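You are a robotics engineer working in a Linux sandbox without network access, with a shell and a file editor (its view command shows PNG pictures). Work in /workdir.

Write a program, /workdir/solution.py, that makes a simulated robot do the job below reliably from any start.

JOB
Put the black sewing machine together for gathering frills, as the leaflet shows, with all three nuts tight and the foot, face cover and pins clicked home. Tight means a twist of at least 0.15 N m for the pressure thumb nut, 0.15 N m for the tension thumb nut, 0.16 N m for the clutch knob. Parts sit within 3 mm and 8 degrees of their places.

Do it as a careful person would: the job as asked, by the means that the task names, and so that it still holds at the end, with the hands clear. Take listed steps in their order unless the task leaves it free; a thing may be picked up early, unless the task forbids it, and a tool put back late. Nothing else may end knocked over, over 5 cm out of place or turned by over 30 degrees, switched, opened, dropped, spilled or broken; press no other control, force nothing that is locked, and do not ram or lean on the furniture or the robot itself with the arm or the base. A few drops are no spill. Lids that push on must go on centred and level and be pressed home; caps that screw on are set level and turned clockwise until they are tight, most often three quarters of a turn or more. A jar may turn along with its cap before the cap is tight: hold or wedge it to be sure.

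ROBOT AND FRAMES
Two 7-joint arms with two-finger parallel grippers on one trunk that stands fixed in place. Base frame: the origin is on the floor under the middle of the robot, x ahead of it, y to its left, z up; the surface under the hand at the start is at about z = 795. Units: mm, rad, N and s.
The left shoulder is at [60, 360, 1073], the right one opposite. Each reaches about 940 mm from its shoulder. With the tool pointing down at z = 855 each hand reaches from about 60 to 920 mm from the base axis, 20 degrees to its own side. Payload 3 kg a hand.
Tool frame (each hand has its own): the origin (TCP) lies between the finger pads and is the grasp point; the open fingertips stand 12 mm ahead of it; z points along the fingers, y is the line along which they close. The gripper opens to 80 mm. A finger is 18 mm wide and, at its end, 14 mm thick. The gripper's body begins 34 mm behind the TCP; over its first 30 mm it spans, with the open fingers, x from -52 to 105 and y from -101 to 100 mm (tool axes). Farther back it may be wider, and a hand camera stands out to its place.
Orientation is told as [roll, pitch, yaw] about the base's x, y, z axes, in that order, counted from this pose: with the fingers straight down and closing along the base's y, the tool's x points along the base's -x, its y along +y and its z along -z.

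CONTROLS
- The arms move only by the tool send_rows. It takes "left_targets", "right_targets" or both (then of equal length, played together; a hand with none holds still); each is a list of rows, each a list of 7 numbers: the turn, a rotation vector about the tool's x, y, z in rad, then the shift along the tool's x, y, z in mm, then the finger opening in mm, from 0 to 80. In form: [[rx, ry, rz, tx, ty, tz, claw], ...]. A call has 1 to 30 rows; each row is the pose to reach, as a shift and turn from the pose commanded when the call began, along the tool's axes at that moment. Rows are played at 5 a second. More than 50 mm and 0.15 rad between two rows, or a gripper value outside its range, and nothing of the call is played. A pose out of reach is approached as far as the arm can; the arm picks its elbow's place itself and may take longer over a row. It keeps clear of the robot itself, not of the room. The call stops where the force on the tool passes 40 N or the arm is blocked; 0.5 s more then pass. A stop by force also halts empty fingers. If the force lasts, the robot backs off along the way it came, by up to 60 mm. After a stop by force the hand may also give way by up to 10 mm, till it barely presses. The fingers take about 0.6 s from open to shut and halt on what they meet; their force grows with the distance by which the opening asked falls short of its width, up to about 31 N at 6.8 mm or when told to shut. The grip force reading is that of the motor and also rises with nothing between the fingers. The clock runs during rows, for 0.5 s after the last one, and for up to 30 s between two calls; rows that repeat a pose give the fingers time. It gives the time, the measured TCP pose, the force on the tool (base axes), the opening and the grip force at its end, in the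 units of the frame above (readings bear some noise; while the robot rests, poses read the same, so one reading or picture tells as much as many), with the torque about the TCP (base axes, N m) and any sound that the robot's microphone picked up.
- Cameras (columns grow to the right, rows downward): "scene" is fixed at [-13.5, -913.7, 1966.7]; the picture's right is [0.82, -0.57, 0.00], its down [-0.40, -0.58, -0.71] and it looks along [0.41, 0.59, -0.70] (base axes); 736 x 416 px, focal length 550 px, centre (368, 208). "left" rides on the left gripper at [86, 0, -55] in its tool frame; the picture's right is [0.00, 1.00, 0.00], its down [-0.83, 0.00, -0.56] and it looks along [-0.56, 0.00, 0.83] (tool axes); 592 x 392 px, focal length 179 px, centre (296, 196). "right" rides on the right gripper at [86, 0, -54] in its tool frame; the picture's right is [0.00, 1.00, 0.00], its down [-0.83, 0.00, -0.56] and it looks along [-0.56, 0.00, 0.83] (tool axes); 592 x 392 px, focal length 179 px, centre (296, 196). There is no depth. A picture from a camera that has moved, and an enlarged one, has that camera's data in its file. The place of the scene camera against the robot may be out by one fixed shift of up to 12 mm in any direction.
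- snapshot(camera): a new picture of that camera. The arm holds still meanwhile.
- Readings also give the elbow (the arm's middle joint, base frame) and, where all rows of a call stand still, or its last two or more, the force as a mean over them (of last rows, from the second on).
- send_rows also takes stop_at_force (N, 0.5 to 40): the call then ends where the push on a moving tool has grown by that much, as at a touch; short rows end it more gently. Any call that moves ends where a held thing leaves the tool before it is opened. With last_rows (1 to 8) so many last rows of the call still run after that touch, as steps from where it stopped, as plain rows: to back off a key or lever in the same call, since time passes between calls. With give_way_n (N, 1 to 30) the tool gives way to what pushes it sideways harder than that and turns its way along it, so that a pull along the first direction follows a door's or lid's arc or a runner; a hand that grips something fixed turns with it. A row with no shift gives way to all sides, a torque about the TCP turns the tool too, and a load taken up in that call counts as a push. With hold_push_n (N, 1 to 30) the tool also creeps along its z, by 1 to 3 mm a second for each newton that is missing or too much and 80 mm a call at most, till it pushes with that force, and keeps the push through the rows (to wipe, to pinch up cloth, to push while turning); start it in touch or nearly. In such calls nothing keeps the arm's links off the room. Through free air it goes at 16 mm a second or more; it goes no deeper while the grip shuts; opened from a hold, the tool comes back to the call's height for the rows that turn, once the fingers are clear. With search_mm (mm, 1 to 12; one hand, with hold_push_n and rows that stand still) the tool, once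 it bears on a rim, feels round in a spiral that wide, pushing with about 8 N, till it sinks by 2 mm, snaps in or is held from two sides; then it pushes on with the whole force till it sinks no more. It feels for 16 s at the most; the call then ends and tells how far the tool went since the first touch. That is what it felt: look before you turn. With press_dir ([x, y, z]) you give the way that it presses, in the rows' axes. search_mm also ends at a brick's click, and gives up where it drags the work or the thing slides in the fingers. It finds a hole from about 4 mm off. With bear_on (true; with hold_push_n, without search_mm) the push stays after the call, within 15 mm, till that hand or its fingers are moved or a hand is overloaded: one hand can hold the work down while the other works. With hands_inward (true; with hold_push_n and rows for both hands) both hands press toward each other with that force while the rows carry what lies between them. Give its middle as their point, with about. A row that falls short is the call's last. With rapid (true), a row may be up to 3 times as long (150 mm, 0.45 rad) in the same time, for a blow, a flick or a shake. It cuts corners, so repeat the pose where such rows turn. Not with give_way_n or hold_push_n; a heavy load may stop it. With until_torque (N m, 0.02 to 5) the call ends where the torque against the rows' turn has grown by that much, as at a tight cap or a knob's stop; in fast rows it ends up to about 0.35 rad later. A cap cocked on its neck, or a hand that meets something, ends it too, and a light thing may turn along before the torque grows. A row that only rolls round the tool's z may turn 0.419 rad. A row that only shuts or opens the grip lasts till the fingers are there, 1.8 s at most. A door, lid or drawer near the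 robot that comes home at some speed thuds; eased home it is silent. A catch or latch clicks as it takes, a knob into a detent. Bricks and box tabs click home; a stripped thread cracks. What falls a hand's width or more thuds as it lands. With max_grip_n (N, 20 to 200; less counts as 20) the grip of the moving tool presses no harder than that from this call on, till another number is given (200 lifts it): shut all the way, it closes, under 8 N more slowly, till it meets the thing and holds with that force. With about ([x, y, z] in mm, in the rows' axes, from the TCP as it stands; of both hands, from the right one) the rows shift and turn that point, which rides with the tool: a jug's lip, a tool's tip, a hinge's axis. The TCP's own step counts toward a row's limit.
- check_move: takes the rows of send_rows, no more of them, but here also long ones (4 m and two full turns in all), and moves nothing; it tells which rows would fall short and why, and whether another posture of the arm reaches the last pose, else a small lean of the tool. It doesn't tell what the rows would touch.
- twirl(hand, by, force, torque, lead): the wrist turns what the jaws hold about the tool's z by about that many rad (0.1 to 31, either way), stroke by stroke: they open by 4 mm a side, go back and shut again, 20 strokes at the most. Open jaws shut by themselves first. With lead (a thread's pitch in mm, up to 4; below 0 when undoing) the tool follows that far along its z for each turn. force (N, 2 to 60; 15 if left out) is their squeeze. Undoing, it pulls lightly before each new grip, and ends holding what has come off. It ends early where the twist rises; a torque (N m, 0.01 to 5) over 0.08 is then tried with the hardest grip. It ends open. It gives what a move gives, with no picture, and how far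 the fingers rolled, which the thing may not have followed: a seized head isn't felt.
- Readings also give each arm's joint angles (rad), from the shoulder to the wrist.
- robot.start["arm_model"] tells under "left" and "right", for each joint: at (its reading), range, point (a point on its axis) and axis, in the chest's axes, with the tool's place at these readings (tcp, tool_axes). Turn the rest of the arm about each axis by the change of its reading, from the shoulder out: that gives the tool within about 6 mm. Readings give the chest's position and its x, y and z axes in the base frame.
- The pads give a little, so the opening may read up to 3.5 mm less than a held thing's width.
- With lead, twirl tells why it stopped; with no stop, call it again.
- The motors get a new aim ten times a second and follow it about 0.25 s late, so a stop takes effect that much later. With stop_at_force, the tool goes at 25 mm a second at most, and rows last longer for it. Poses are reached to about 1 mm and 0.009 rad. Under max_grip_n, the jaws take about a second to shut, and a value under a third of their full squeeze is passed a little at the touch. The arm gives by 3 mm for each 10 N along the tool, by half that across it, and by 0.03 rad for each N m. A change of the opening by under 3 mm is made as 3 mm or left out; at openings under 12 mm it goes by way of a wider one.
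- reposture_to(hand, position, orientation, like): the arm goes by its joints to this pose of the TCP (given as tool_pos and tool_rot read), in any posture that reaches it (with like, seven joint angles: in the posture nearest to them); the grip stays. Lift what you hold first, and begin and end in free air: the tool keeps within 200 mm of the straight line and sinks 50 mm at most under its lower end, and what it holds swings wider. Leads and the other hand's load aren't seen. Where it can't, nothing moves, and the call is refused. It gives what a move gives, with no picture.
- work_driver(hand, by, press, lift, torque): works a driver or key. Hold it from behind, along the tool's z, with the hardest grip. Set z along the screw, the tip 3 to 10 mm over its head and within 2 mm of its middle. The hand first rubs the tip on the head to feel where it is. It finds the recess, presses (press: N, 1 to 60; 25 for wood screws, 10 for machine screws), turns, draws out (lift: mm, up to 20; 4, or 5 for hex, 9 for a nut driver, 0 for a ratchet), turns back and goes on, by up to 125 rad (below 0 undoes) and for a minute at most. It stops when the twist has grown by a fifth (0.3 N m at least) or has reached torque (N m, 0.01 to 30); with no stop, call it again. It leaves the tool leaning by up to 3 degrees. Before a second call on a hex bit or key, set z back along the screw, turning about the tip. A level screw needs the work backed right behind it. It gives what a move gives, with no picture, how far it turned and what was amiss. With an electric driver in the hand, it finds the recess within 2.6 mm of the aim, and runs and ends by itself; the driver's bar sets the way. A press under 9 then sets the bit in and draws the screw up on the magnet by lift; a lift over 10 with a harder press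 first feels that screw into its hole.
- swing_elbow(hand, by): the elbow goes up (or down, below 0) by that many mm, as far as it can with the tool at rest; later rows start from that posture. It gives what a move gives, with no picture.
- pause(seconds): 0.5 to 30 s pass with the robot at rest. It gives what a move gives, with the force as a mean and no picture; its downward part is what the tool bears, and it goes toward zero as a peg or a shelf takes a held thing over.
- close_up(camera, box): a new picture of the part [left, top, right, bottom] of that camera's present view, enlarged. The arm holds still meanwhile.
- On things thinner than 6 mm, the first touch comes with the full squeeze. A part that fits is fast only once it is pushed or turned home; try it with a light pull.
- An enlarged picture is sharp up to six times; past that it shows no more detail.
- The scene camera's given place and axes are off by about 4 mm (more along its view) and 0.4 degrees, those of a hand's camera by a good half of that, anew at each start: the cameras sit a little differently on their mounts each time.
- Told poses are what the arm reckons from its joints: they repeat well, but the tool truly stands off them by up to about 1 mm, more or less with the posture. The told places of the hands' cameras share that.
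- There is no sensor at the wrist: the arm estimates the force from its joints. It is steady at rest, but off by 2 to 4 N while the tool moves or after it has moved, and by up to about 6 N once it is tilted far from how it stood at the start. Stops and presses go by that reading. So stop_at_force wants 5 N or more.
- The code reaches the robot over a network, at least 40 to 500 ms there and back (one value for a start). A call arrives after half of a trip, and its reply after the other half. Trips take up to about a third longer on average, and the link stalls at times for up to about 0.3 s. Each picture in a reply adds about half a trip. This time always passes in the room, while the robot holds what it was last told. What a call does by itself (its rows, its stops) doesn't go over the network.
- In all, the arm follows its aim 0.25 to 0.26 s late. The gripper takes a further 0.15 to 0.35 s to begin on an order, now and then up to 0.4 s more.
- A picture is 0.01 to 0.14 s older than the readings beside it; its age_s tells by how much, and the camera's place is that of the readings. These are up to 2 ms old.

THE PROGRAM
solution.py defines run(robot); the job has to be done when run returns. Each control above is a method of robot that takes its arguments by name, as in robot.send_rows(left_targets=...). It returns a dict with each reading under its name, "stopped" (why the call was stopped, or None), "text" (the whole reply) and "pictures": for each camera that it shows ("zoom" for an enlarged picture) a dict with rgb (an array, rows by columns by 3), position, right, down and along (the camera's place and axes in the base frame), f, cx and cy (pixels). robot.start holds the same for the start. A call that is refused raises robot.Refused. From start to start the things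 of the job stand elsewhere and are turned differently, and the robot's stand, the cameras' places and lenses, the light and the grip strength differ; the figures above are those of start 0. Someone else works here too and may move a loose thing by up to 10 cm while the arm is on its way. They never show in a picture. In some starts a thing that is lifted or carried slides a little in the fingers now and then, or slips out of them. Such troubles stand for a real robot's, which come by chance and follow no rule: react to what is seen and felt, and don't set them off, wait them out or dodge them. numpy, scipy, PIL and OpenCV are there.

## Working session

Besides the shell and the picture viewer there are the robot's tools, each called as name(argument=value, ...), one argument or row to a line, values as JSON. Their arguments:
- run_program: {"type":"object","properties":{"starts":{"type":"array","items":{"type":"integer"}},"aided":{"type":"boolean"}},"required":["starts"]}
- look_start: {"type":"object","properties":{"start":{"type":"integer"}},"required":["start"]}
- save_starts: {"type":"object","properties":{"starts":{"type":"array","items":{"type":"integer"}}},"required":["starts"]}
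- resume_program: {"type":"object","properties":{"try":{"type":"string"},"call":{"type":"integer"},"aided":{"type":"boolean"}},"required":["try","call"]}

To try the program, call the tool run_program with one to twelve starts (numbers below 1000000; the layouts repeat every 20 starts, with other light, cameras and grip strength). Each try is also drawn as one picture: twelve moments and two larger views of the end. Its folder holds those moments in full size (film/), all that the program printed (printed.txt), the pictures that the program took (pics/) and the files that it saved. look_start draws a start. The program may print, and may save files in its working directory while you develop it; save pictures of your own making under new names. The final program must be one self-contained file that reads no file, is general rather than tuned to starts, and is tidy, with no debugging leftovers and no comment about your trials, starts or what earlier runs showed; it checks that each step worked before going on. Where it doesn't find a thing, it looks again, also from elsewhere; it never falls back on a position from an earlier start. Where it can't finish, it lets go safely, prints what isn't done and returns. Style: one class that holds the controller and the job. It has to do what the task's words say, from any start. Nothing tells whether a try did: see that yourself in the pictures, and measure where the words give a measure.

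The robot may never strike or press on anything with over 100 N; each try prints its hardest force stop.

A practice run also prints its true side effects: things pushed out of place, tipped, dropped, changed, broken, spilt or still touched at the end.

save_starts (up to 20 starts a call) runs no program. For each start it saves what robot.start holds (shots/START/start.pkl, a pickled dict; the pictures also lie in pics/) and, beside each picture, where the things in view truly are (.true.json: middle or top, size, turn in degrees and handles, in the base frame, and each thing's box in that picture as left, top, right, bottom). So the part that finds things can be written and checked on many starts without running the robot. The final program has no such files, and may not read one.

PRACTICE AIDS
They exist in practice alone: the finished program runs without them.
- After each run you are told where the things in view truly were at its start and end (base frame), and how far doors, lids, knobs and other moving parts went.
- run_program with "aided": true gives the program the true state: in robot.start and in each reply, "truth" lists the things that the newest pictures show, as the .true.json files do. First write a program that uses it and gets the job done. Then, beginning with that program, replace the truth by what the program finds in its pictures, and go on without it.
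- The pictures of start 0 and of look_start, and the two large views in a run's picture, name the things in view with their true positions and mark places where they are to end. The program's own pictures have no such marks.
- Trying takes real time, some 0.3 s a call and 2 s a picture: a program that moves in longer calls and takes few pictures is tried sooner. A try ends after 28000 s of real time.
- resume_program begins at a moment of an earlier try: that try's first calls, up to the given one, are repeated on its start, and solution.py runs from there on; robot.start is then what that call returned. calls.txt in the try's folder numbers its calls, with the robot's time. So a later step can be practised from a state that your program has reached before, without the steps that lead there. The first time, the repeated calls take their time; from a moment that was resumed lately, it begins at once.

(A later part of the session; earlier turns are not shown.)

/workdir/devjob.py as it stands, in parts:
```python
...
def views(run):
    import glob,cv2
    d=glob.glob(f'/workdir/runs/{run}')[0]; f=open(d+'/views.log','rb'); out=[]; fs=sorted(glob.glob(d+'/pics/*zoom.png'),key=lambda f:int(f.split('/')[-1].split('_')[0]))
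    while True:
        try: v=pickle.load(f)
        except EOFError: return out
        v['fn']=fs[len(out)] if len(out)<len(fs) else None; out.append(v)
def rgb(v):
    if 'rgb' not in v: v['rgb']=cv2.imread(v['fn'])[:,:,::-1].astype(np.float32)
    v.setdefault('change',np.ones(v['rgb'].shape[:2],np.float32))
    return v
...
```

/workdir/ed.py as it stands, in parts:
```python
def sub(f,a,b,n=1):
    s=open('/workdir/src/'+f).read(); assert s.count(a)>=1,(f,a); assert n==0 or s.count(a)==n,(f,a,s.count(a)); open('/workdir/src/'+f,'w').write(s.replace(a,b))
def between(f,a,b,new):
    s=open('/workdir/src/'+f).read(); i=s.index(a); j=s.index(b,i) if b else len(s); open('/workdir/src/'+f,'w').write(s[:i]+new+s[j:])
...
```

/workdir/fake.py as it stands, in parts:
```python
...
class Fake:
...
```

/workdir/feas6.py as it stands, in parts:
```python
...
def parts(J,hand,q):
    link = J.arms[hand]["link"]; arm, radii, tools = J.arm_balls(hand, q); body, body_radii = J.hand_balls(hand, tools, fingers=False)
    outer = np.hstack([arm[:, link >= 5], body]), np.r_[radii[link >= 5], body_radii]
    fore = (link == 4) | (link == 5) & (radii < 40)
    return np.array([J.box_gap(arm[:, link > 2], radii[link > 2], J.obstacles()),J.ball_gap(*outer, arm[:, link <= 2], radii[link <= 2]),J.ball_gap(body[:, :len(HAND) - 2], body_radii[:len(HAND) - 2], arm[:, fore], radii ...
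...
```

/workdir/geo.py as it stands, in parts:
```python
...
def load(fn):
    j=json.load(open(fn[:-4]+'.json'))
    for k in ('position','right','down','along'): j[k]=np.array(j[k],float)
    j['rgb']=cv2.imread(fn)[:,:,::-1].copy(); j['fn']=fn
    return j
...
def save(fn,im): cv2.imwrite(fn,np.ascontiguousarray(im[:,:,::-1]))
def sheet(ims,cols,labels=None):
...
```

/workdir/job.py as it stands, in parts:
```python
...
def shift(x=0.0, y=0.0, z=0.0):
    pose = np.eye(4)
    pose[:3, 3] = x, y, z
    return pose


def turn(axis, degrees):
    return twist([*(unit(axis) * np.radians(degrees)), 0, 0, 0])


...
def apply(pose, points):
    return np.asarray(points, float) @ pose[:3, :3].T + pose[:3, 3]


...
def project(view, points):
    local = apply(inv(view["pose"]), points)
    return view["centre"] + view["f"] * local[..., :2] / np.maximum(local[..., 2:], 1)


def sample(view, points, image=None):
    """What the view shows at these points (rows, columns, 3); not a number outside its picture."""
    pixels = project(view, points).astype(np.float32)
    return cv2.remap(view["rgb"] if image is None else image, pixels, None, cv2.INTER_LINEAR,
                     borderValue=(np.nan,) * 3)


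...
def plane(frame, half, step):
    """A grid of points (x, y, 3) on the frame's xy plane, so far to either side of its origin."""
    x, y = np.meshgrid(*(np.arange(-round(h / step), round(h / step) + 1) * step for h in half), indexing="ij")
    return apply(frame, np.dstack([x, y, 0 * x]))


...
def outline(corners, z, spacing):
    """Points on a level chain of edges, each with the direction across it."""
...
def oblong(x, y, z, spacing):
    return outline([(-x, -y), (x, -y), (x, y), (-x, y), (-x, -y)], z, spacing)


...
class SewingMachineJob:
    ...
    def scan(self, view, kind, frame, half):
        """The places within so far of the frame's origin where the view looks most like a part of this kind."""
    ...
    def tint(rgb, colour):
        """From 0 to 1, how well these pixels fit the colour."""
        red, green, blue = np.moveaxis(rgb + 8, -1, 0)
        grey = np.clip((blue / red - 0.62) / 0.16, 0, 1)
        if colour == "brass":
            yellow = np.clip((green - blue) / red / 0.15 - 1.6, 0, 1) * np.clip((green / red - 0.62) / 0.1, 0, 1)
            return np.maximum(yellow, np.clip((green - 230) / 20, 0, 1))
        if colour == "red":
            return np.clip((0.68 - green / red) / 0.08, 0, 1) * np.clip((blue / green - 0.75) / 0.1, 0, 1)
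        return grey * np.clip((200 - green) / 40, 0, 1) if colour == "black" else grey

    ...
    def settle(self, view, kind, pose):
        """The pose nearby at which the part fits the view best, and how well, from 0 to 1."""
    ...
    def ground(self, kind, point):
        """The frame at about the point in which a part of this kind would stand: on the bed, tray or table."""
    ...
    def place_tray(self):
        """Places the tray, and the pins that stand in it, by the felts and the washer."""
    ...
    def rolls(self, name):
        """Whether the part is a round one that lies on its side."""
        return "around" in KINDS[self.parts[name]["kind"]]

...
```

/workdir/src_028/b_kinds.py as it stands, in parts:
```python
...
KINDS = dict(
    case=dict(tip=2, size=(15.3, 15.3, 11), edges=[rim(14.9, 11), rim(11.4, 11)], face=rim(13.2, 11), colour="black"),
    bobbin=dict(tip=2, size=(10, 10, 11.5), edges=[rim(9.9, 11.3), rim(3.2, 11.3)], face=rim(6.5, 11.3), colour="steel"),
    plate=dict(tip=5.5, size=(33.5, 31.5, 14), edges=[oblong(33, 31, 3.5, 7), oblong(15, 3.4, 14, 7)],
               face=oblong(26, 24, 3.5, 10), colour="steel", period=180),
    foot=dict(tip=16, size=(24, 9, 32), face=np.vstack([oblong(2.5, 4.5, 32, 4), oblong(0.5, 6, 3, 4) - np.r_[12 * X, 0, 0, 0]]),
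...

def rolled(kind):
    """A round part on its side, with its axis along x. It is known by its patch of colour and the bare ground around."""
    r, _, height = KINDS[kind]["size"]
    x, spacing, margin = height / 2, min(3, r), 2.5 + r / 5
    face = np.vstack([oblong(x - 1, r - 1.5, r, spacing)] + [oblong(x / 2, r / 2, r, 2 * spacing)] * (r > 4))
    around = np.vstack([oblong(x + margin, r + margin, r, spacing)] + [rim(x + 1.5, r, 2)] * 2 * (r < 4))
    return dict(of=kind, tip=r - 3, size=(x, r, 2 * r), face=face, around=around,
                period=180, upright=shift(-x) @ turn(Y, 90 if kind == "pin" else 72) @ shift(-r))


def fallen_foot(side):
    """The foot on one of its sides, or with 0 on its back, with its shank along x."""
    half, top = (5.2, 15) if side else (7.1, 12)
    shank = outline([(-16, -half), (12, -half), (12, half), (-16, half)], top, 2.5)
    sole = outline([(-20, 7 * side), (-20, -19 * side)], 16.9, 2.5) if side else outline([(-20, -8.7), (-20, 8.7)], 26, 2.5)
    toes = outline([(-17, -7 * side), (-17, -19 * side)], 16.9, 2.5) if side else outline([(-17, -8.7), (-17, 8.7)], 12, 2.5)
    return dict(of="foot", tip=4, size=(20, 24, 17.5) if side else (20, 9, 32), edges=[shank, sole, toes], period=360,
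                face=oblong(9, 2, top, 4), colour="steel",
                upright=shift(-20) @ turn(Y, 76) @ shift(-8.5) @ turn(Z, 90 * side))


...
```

View /workdir/v/a.png

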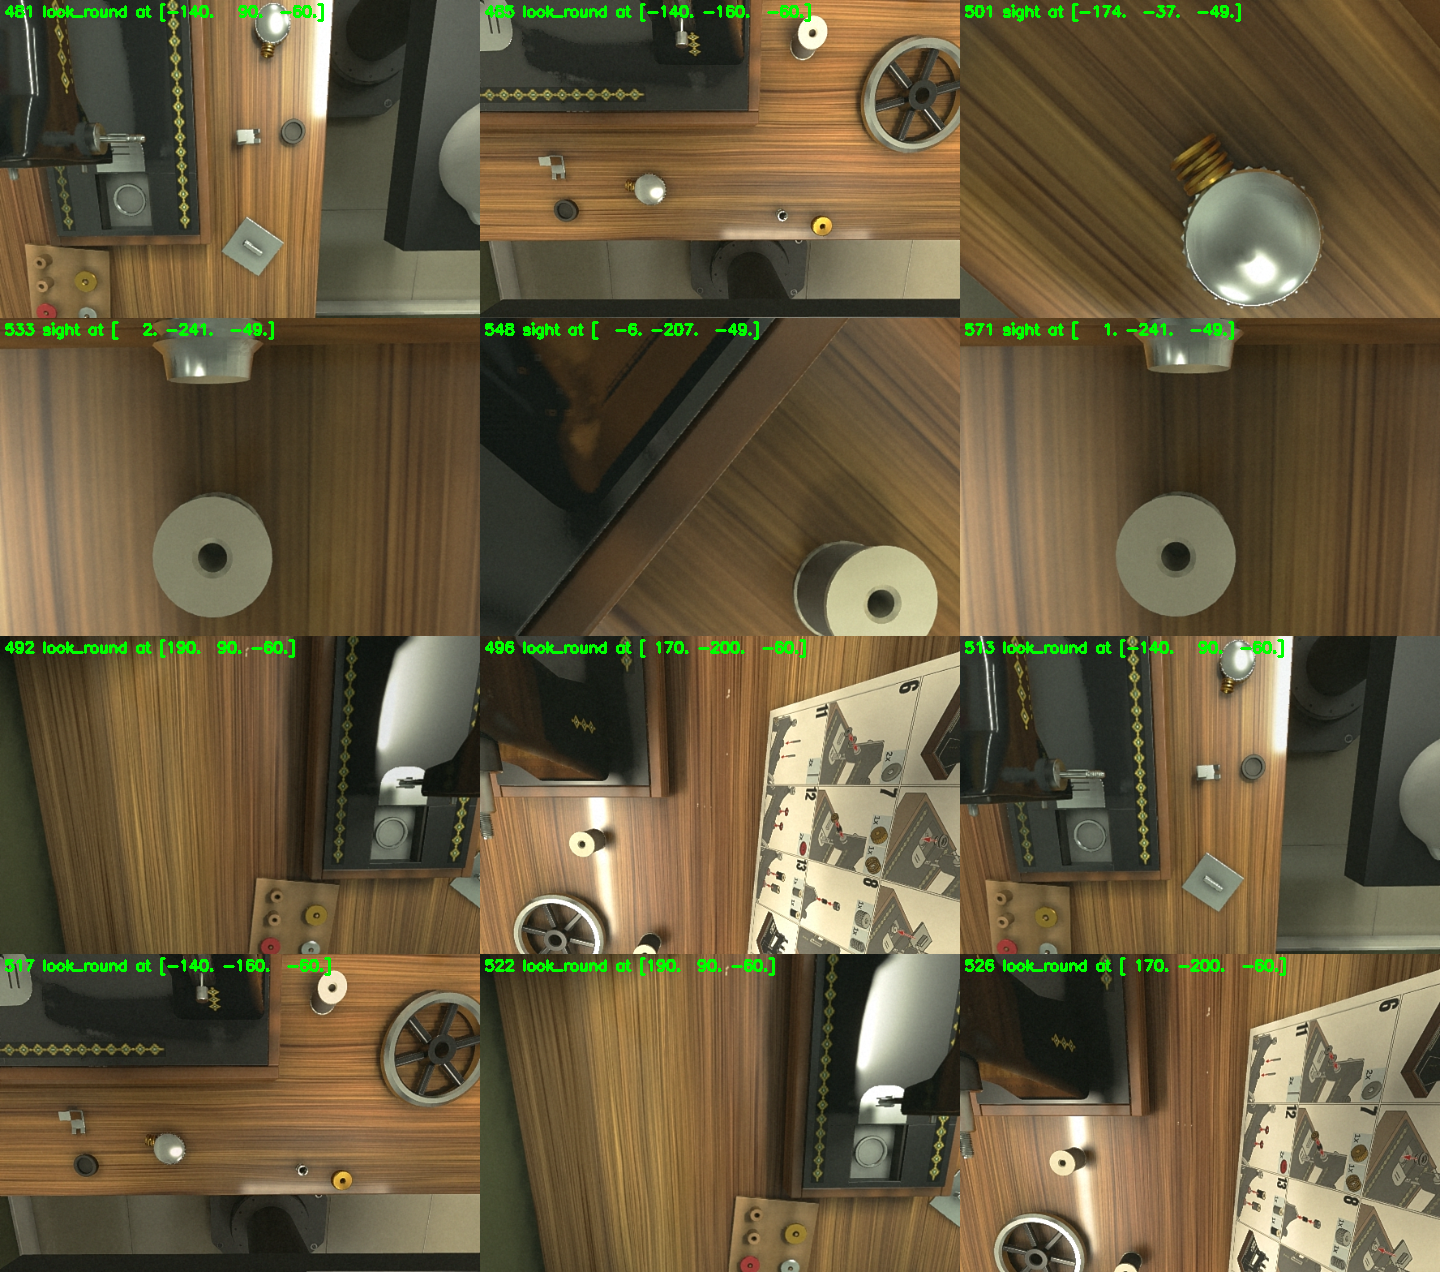

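```bash
cd /workdir && cp -r src src_030 && cat > p5.py <<'EOF'
from ed import *
between('b_kinds.py','def rolled(','def fallen_foot','''def rolled(kind):
    """A round part on its side, with its axis along x.

    The pin is known by its edges, the others by their patch of colour and the bare ground around it.
    """
    r, _, height = KINDS[kind]["size"]
    x, margin = height / 2, 2.5 + r / 5
    model = dict(of=kind, rolls=True, tip=r - 3, size=(x, r, 2 * r), period=180,
                 upright=shift(-x) @ turn(Y, 90 if kind == "pin" else 72) @ shift(-r))
    if kind == "pin":
        ends = [outline([(end, -1.5), (end, 1.5)], r, 0.6) for end in (-x, x)]
        return dict(model, edges=[oblong(x, 2.6, r, 3), *ends], face=oblong(x - 3, 1, r, 4), colour="bright")
    return dict(model, face=np.vstack([oblong(x - 1, r - 1.5, r, 3), oblong(x / 2, r / 2, r, 6)]),
                around=oblong(x + margin, r + margin, r, 3))


''')
sub(f,'''return "around" in KINDS[self.parts[name]["kind"]]''','''return "rolls" in KINDS[self.parts[name]["kind"]]''')
sub(e,'''        return grey * np.clip((200''','''        if colour == "bright":
            return grey * np.clip((green - 50) / 30, 0, 1)
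        return grey * np.clip((200''')
EOF
python p5.py && sh build.sh && cat > t_d1.py <<'EOF'
"""lying pin detection on logged views (no change info)"""
from fake import *
from devjob import views,rgb
from geo import save,sheet
import sys,re,glob
np.set_printoptions(precision=1,suppress=True,linewidth=200)
F=Fake(3); J=F.J; ims=[]; labs=[]
for run in sys.argv[1:]:
    J.__dict__.update(pickle.load(open(f'runs/{run}/map.pkl','rb'))); J.place_tray()
    T=open(f'runs/{run}/trace.txt').read(); V=views(run); done=[]
    for m in re.finditer(r'#(\d+) \d+s >> found lying pin \[(.*), (.*), (.*)\]',T):
        b=int(m[1]); p=np.array([float(m[k]) for k in (2,3,4)])
        if any(np.linalg.norm(p-q)<25 for q in done): continue
        done.append(p); P=apply(J.machine,p)
        c=[v for v in V if b-25<=v['n']<=b+8 and v['tags'][0] in('examine','sight') and np.linalg.norm(v['point']-P)<45]
        for v in c[:1]+c[1:][-1:]:
            rgb(v); out=[]
            for s0,pose in J.scan(v,'lying pin',J.machine@shift(*p),(35,35))[:3]:
                s,pose=J.settle(v,'lying pin',pose); out.append((s,s0,pose))
            im=v['rgb'].astype(np.uint8).copy()
            out.sort(key=lambda o:-o[0])
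            for k,(s,s0,pose) in enumerate(out):
                cv2.polylines(im,[project(v,apply(pose,[(-30,-5,3),(30,-5,3),(30,5,3),(-30,5,3)])).astype(np.int32)],True,(0,255,0) if k==0 else (255,0,0),1)
            c0=np.clip(project(v,P).astype(int),(170,150),(422,242)); ims.append(im[c0[1]-150:c0[1]+150,c0[0]-170:c0[0]+170].astype(np.float32)); labs.append(f"{run[-3:]} "+' '.join(f"{s:.2f}({s0:.2f})" for s,s0,_ in out))
print(len(ims)); save('v/a.png',sheet(ims[:25],5,labs[:25]))
EOF
python t_d1.py 030_start256 030_start252 030_start243 030_start247 030_start231 030_start241 028_start243 025_start235
```

```text
22
```

View /workdir/v/a.png

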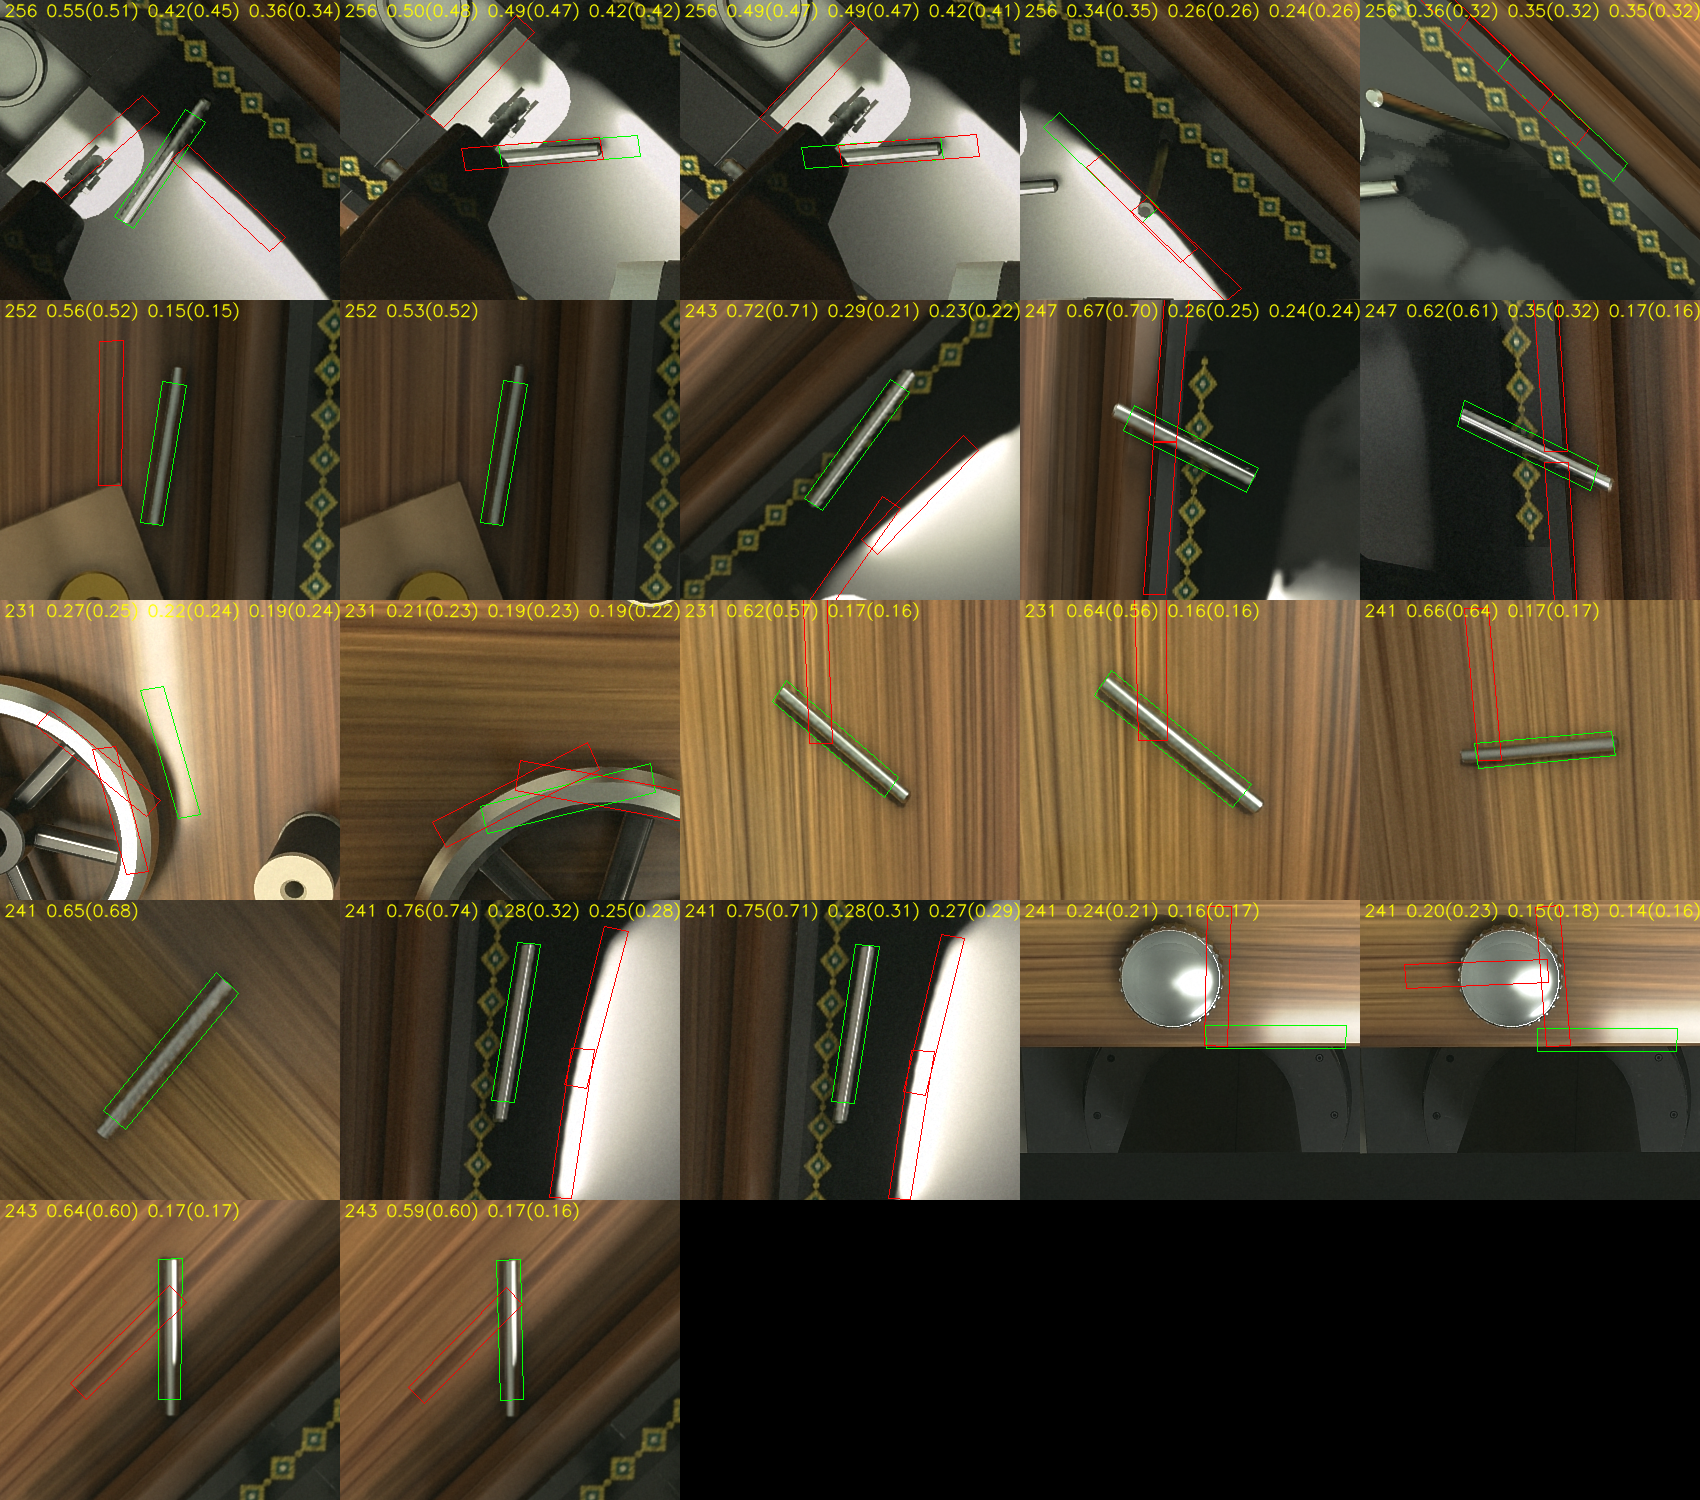

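```bash
cd /workdir && cat > t_d2.py <<'EOF'
from fake import *
from devjob import views,rgb
from geo import save,sheet
import sys,re,glob
F=Fake(3); J=F.J; ims=[]; labs=[]
for run in sys.argv[1:]:
    J.__dict__.update(pickle.load(open(f'runs/{run}/map.pkl','rb'))); J.place_tray()
    for v in views(run):
        if v['tags'][:2]==['sight','inspect'] and v['doing'][:3]=='pin':
            rgb(v); out=[]
            for s0,pose in J.scan(v,'lying pin',J.ground('lying pin',v['point']),(35,35))[:3]:
                s,pose=J.settle(v,'lying pin',pose); out.append((s,s0,pose))
            out.sort(key=lambda o:-o[0])
            if out and out[0][0]>0.45:
                im=np.nan_to_num(sample(v,plane(out[0][2]@shift(z=3)@turn(Z,90),(8,44),0.125))).copy()
                im=255*(im/255)**0.7
                for k in range(-40,41,10): im[:8,int((k+44)*8)]=(255,255,0)
                for k in range(-6,7,2): im[int((k+8)*8),:8]=(255,255,0)
                ims.append(im); labs.append(f"{run[-3:]} {v['n']}")
print(len(ims)); save('v/a.png',sheet(ims[:16],2,labs[:16]))
EOF
python t_d2.py 030_start252 030_start243 030_start247 030_start231 030_start241; grep -h "fit pin" runs/030*/trace.txt | cut -c1-200
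```

```text
0
#423 978s    fit pin 2 l stop(-0.8 0.4 9.2|-1 -3 4) S3(-0.7 0.1 3.0|-1 -4 5) stop(-0.5 -0.1 1.6|-2 -3 -1) P(-1.7 -0.1 -4.0|0 -2 24)snap free(-1.8 -0.5 33.6|-3 -3 3)
#137 271s    fit pin 1 l stop(0.2 -0.3 11.5|3 1 1) S3(-3.3 0.1 9.1|4 -3 2) stop(-3.2 -0.1 7.7|4 -1 -3) P(-3.8 -0.2 -5.0|4 -2 19)snap free(0.1 -1.3 34.2|4 0 -1)
#253 544s    fit pin 1 r stop(0.2 1.1 4.1|-3 1 -1) P(1.8 1.3 -16.1|-4 0 20)snap free(0.4 -0.2 33.9|-4 0 -0)
#398 816s    fit pin 2 r stop(0.3 -0.3 1.5|3 3 2) P(0.9 -0.3 -4.7|5 2 25)snap free(1.1 0.1 33.8|3 5 2)Traceback (most recent call last):
  File "/workdir/t_d2.py", line 20, in <module>
    print(len(ims)); save('v/a.png',sheet(ims[:16],2,labs[:16]))
                                    ~~~~~^^^^^^^^^^^^^^^^^^^^^^
  File "/workdir/geo.py", line 32, in sheet
    h=max(i.shape[0] for i in ims); w=max(i.shape[1] for i in ims)
ValueError: max() iterable argument is empty
```

View /workdir/v/a.png

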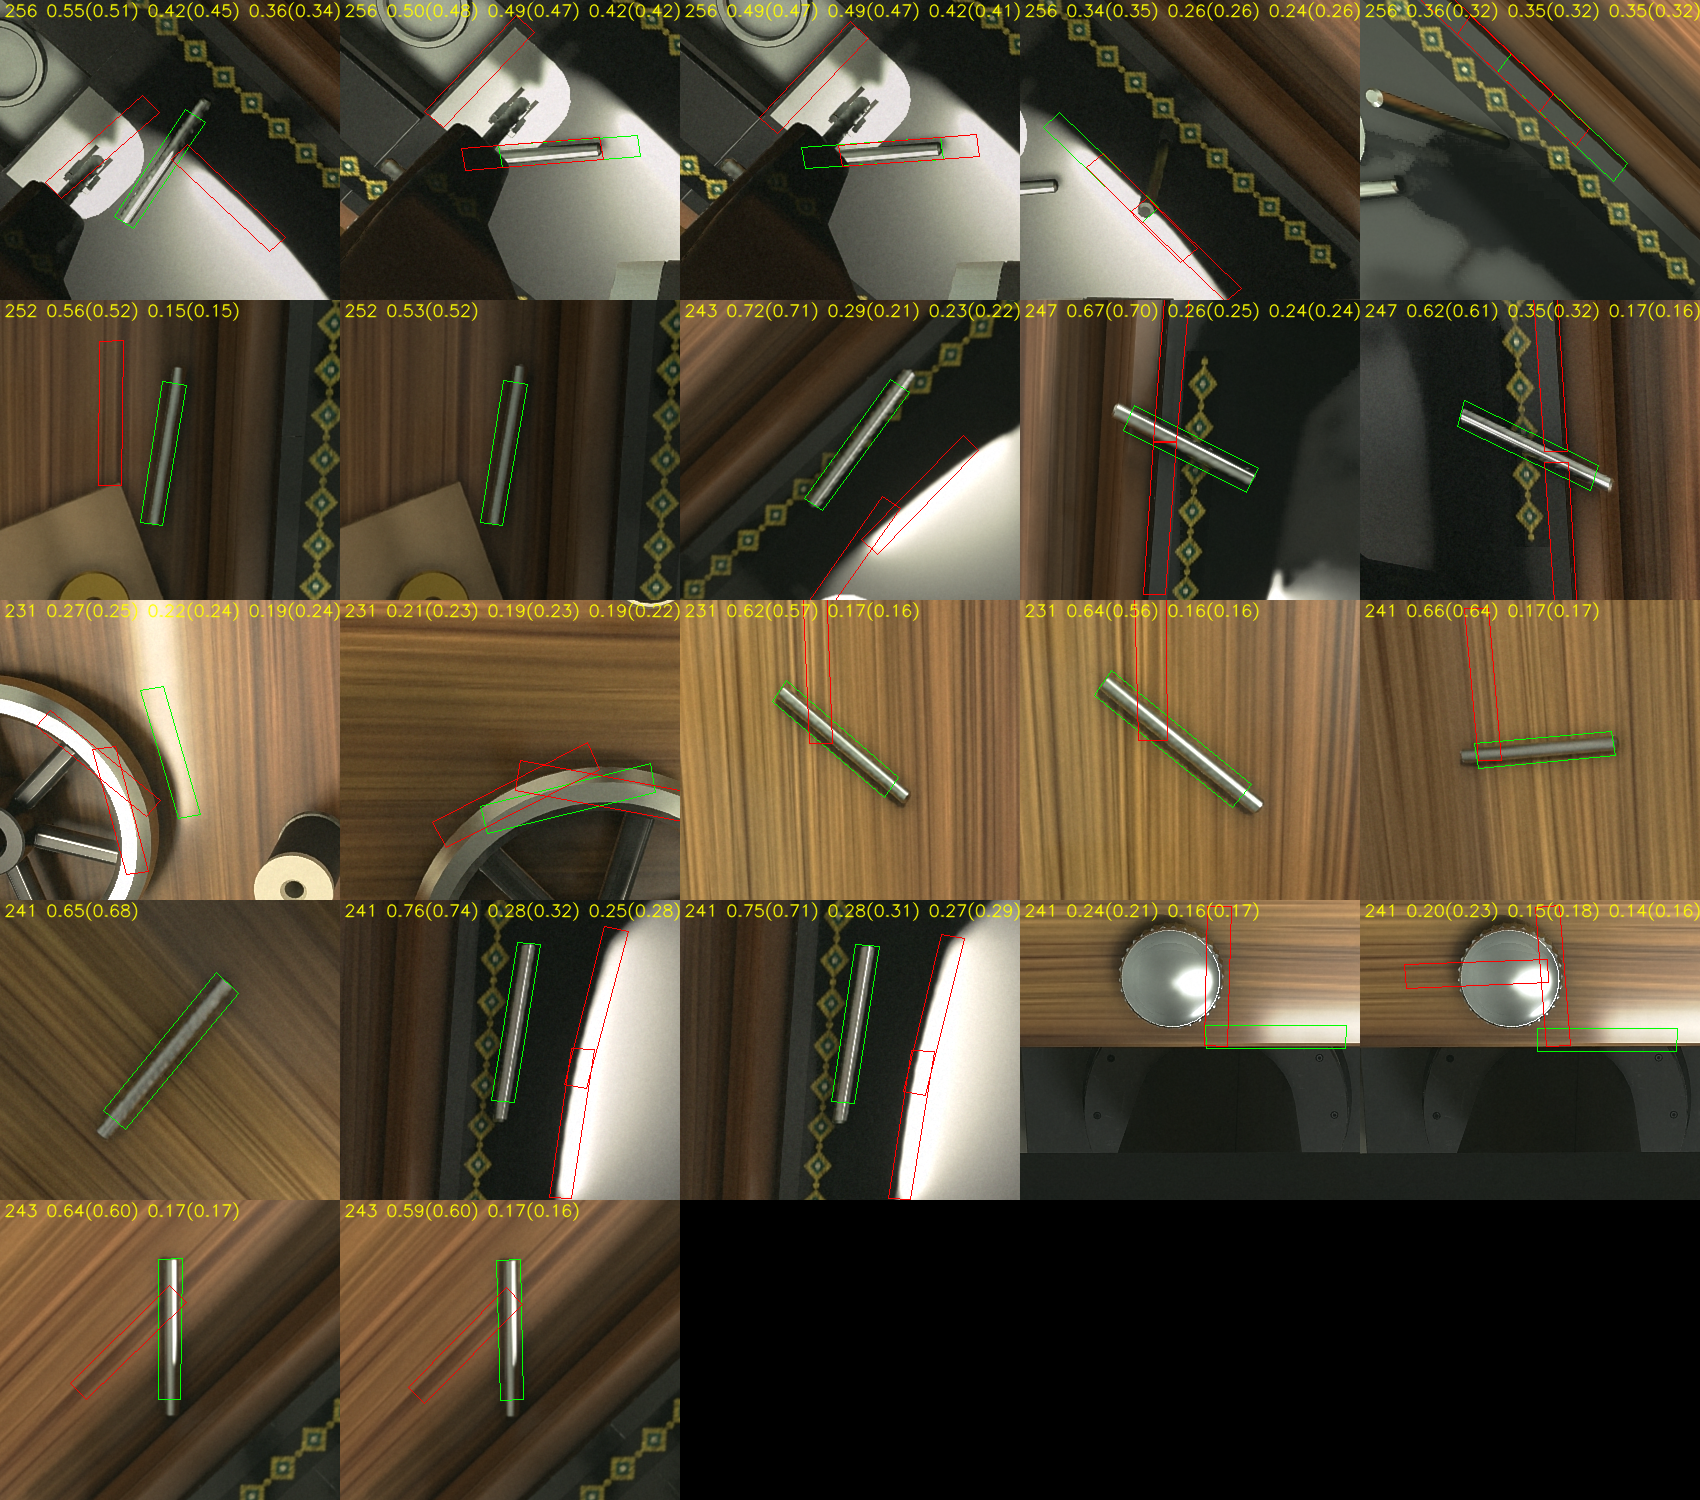

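```bash
cd /workdir && sed -i "s/v\['tags'\]\[:2\]==\['sight','inspect'\]/'inspect' in v['tags']/" t_d2.py && python t_d2.py 030_start252 030_start243 030_start247 030_start231 030_start241
```

```text
5
```

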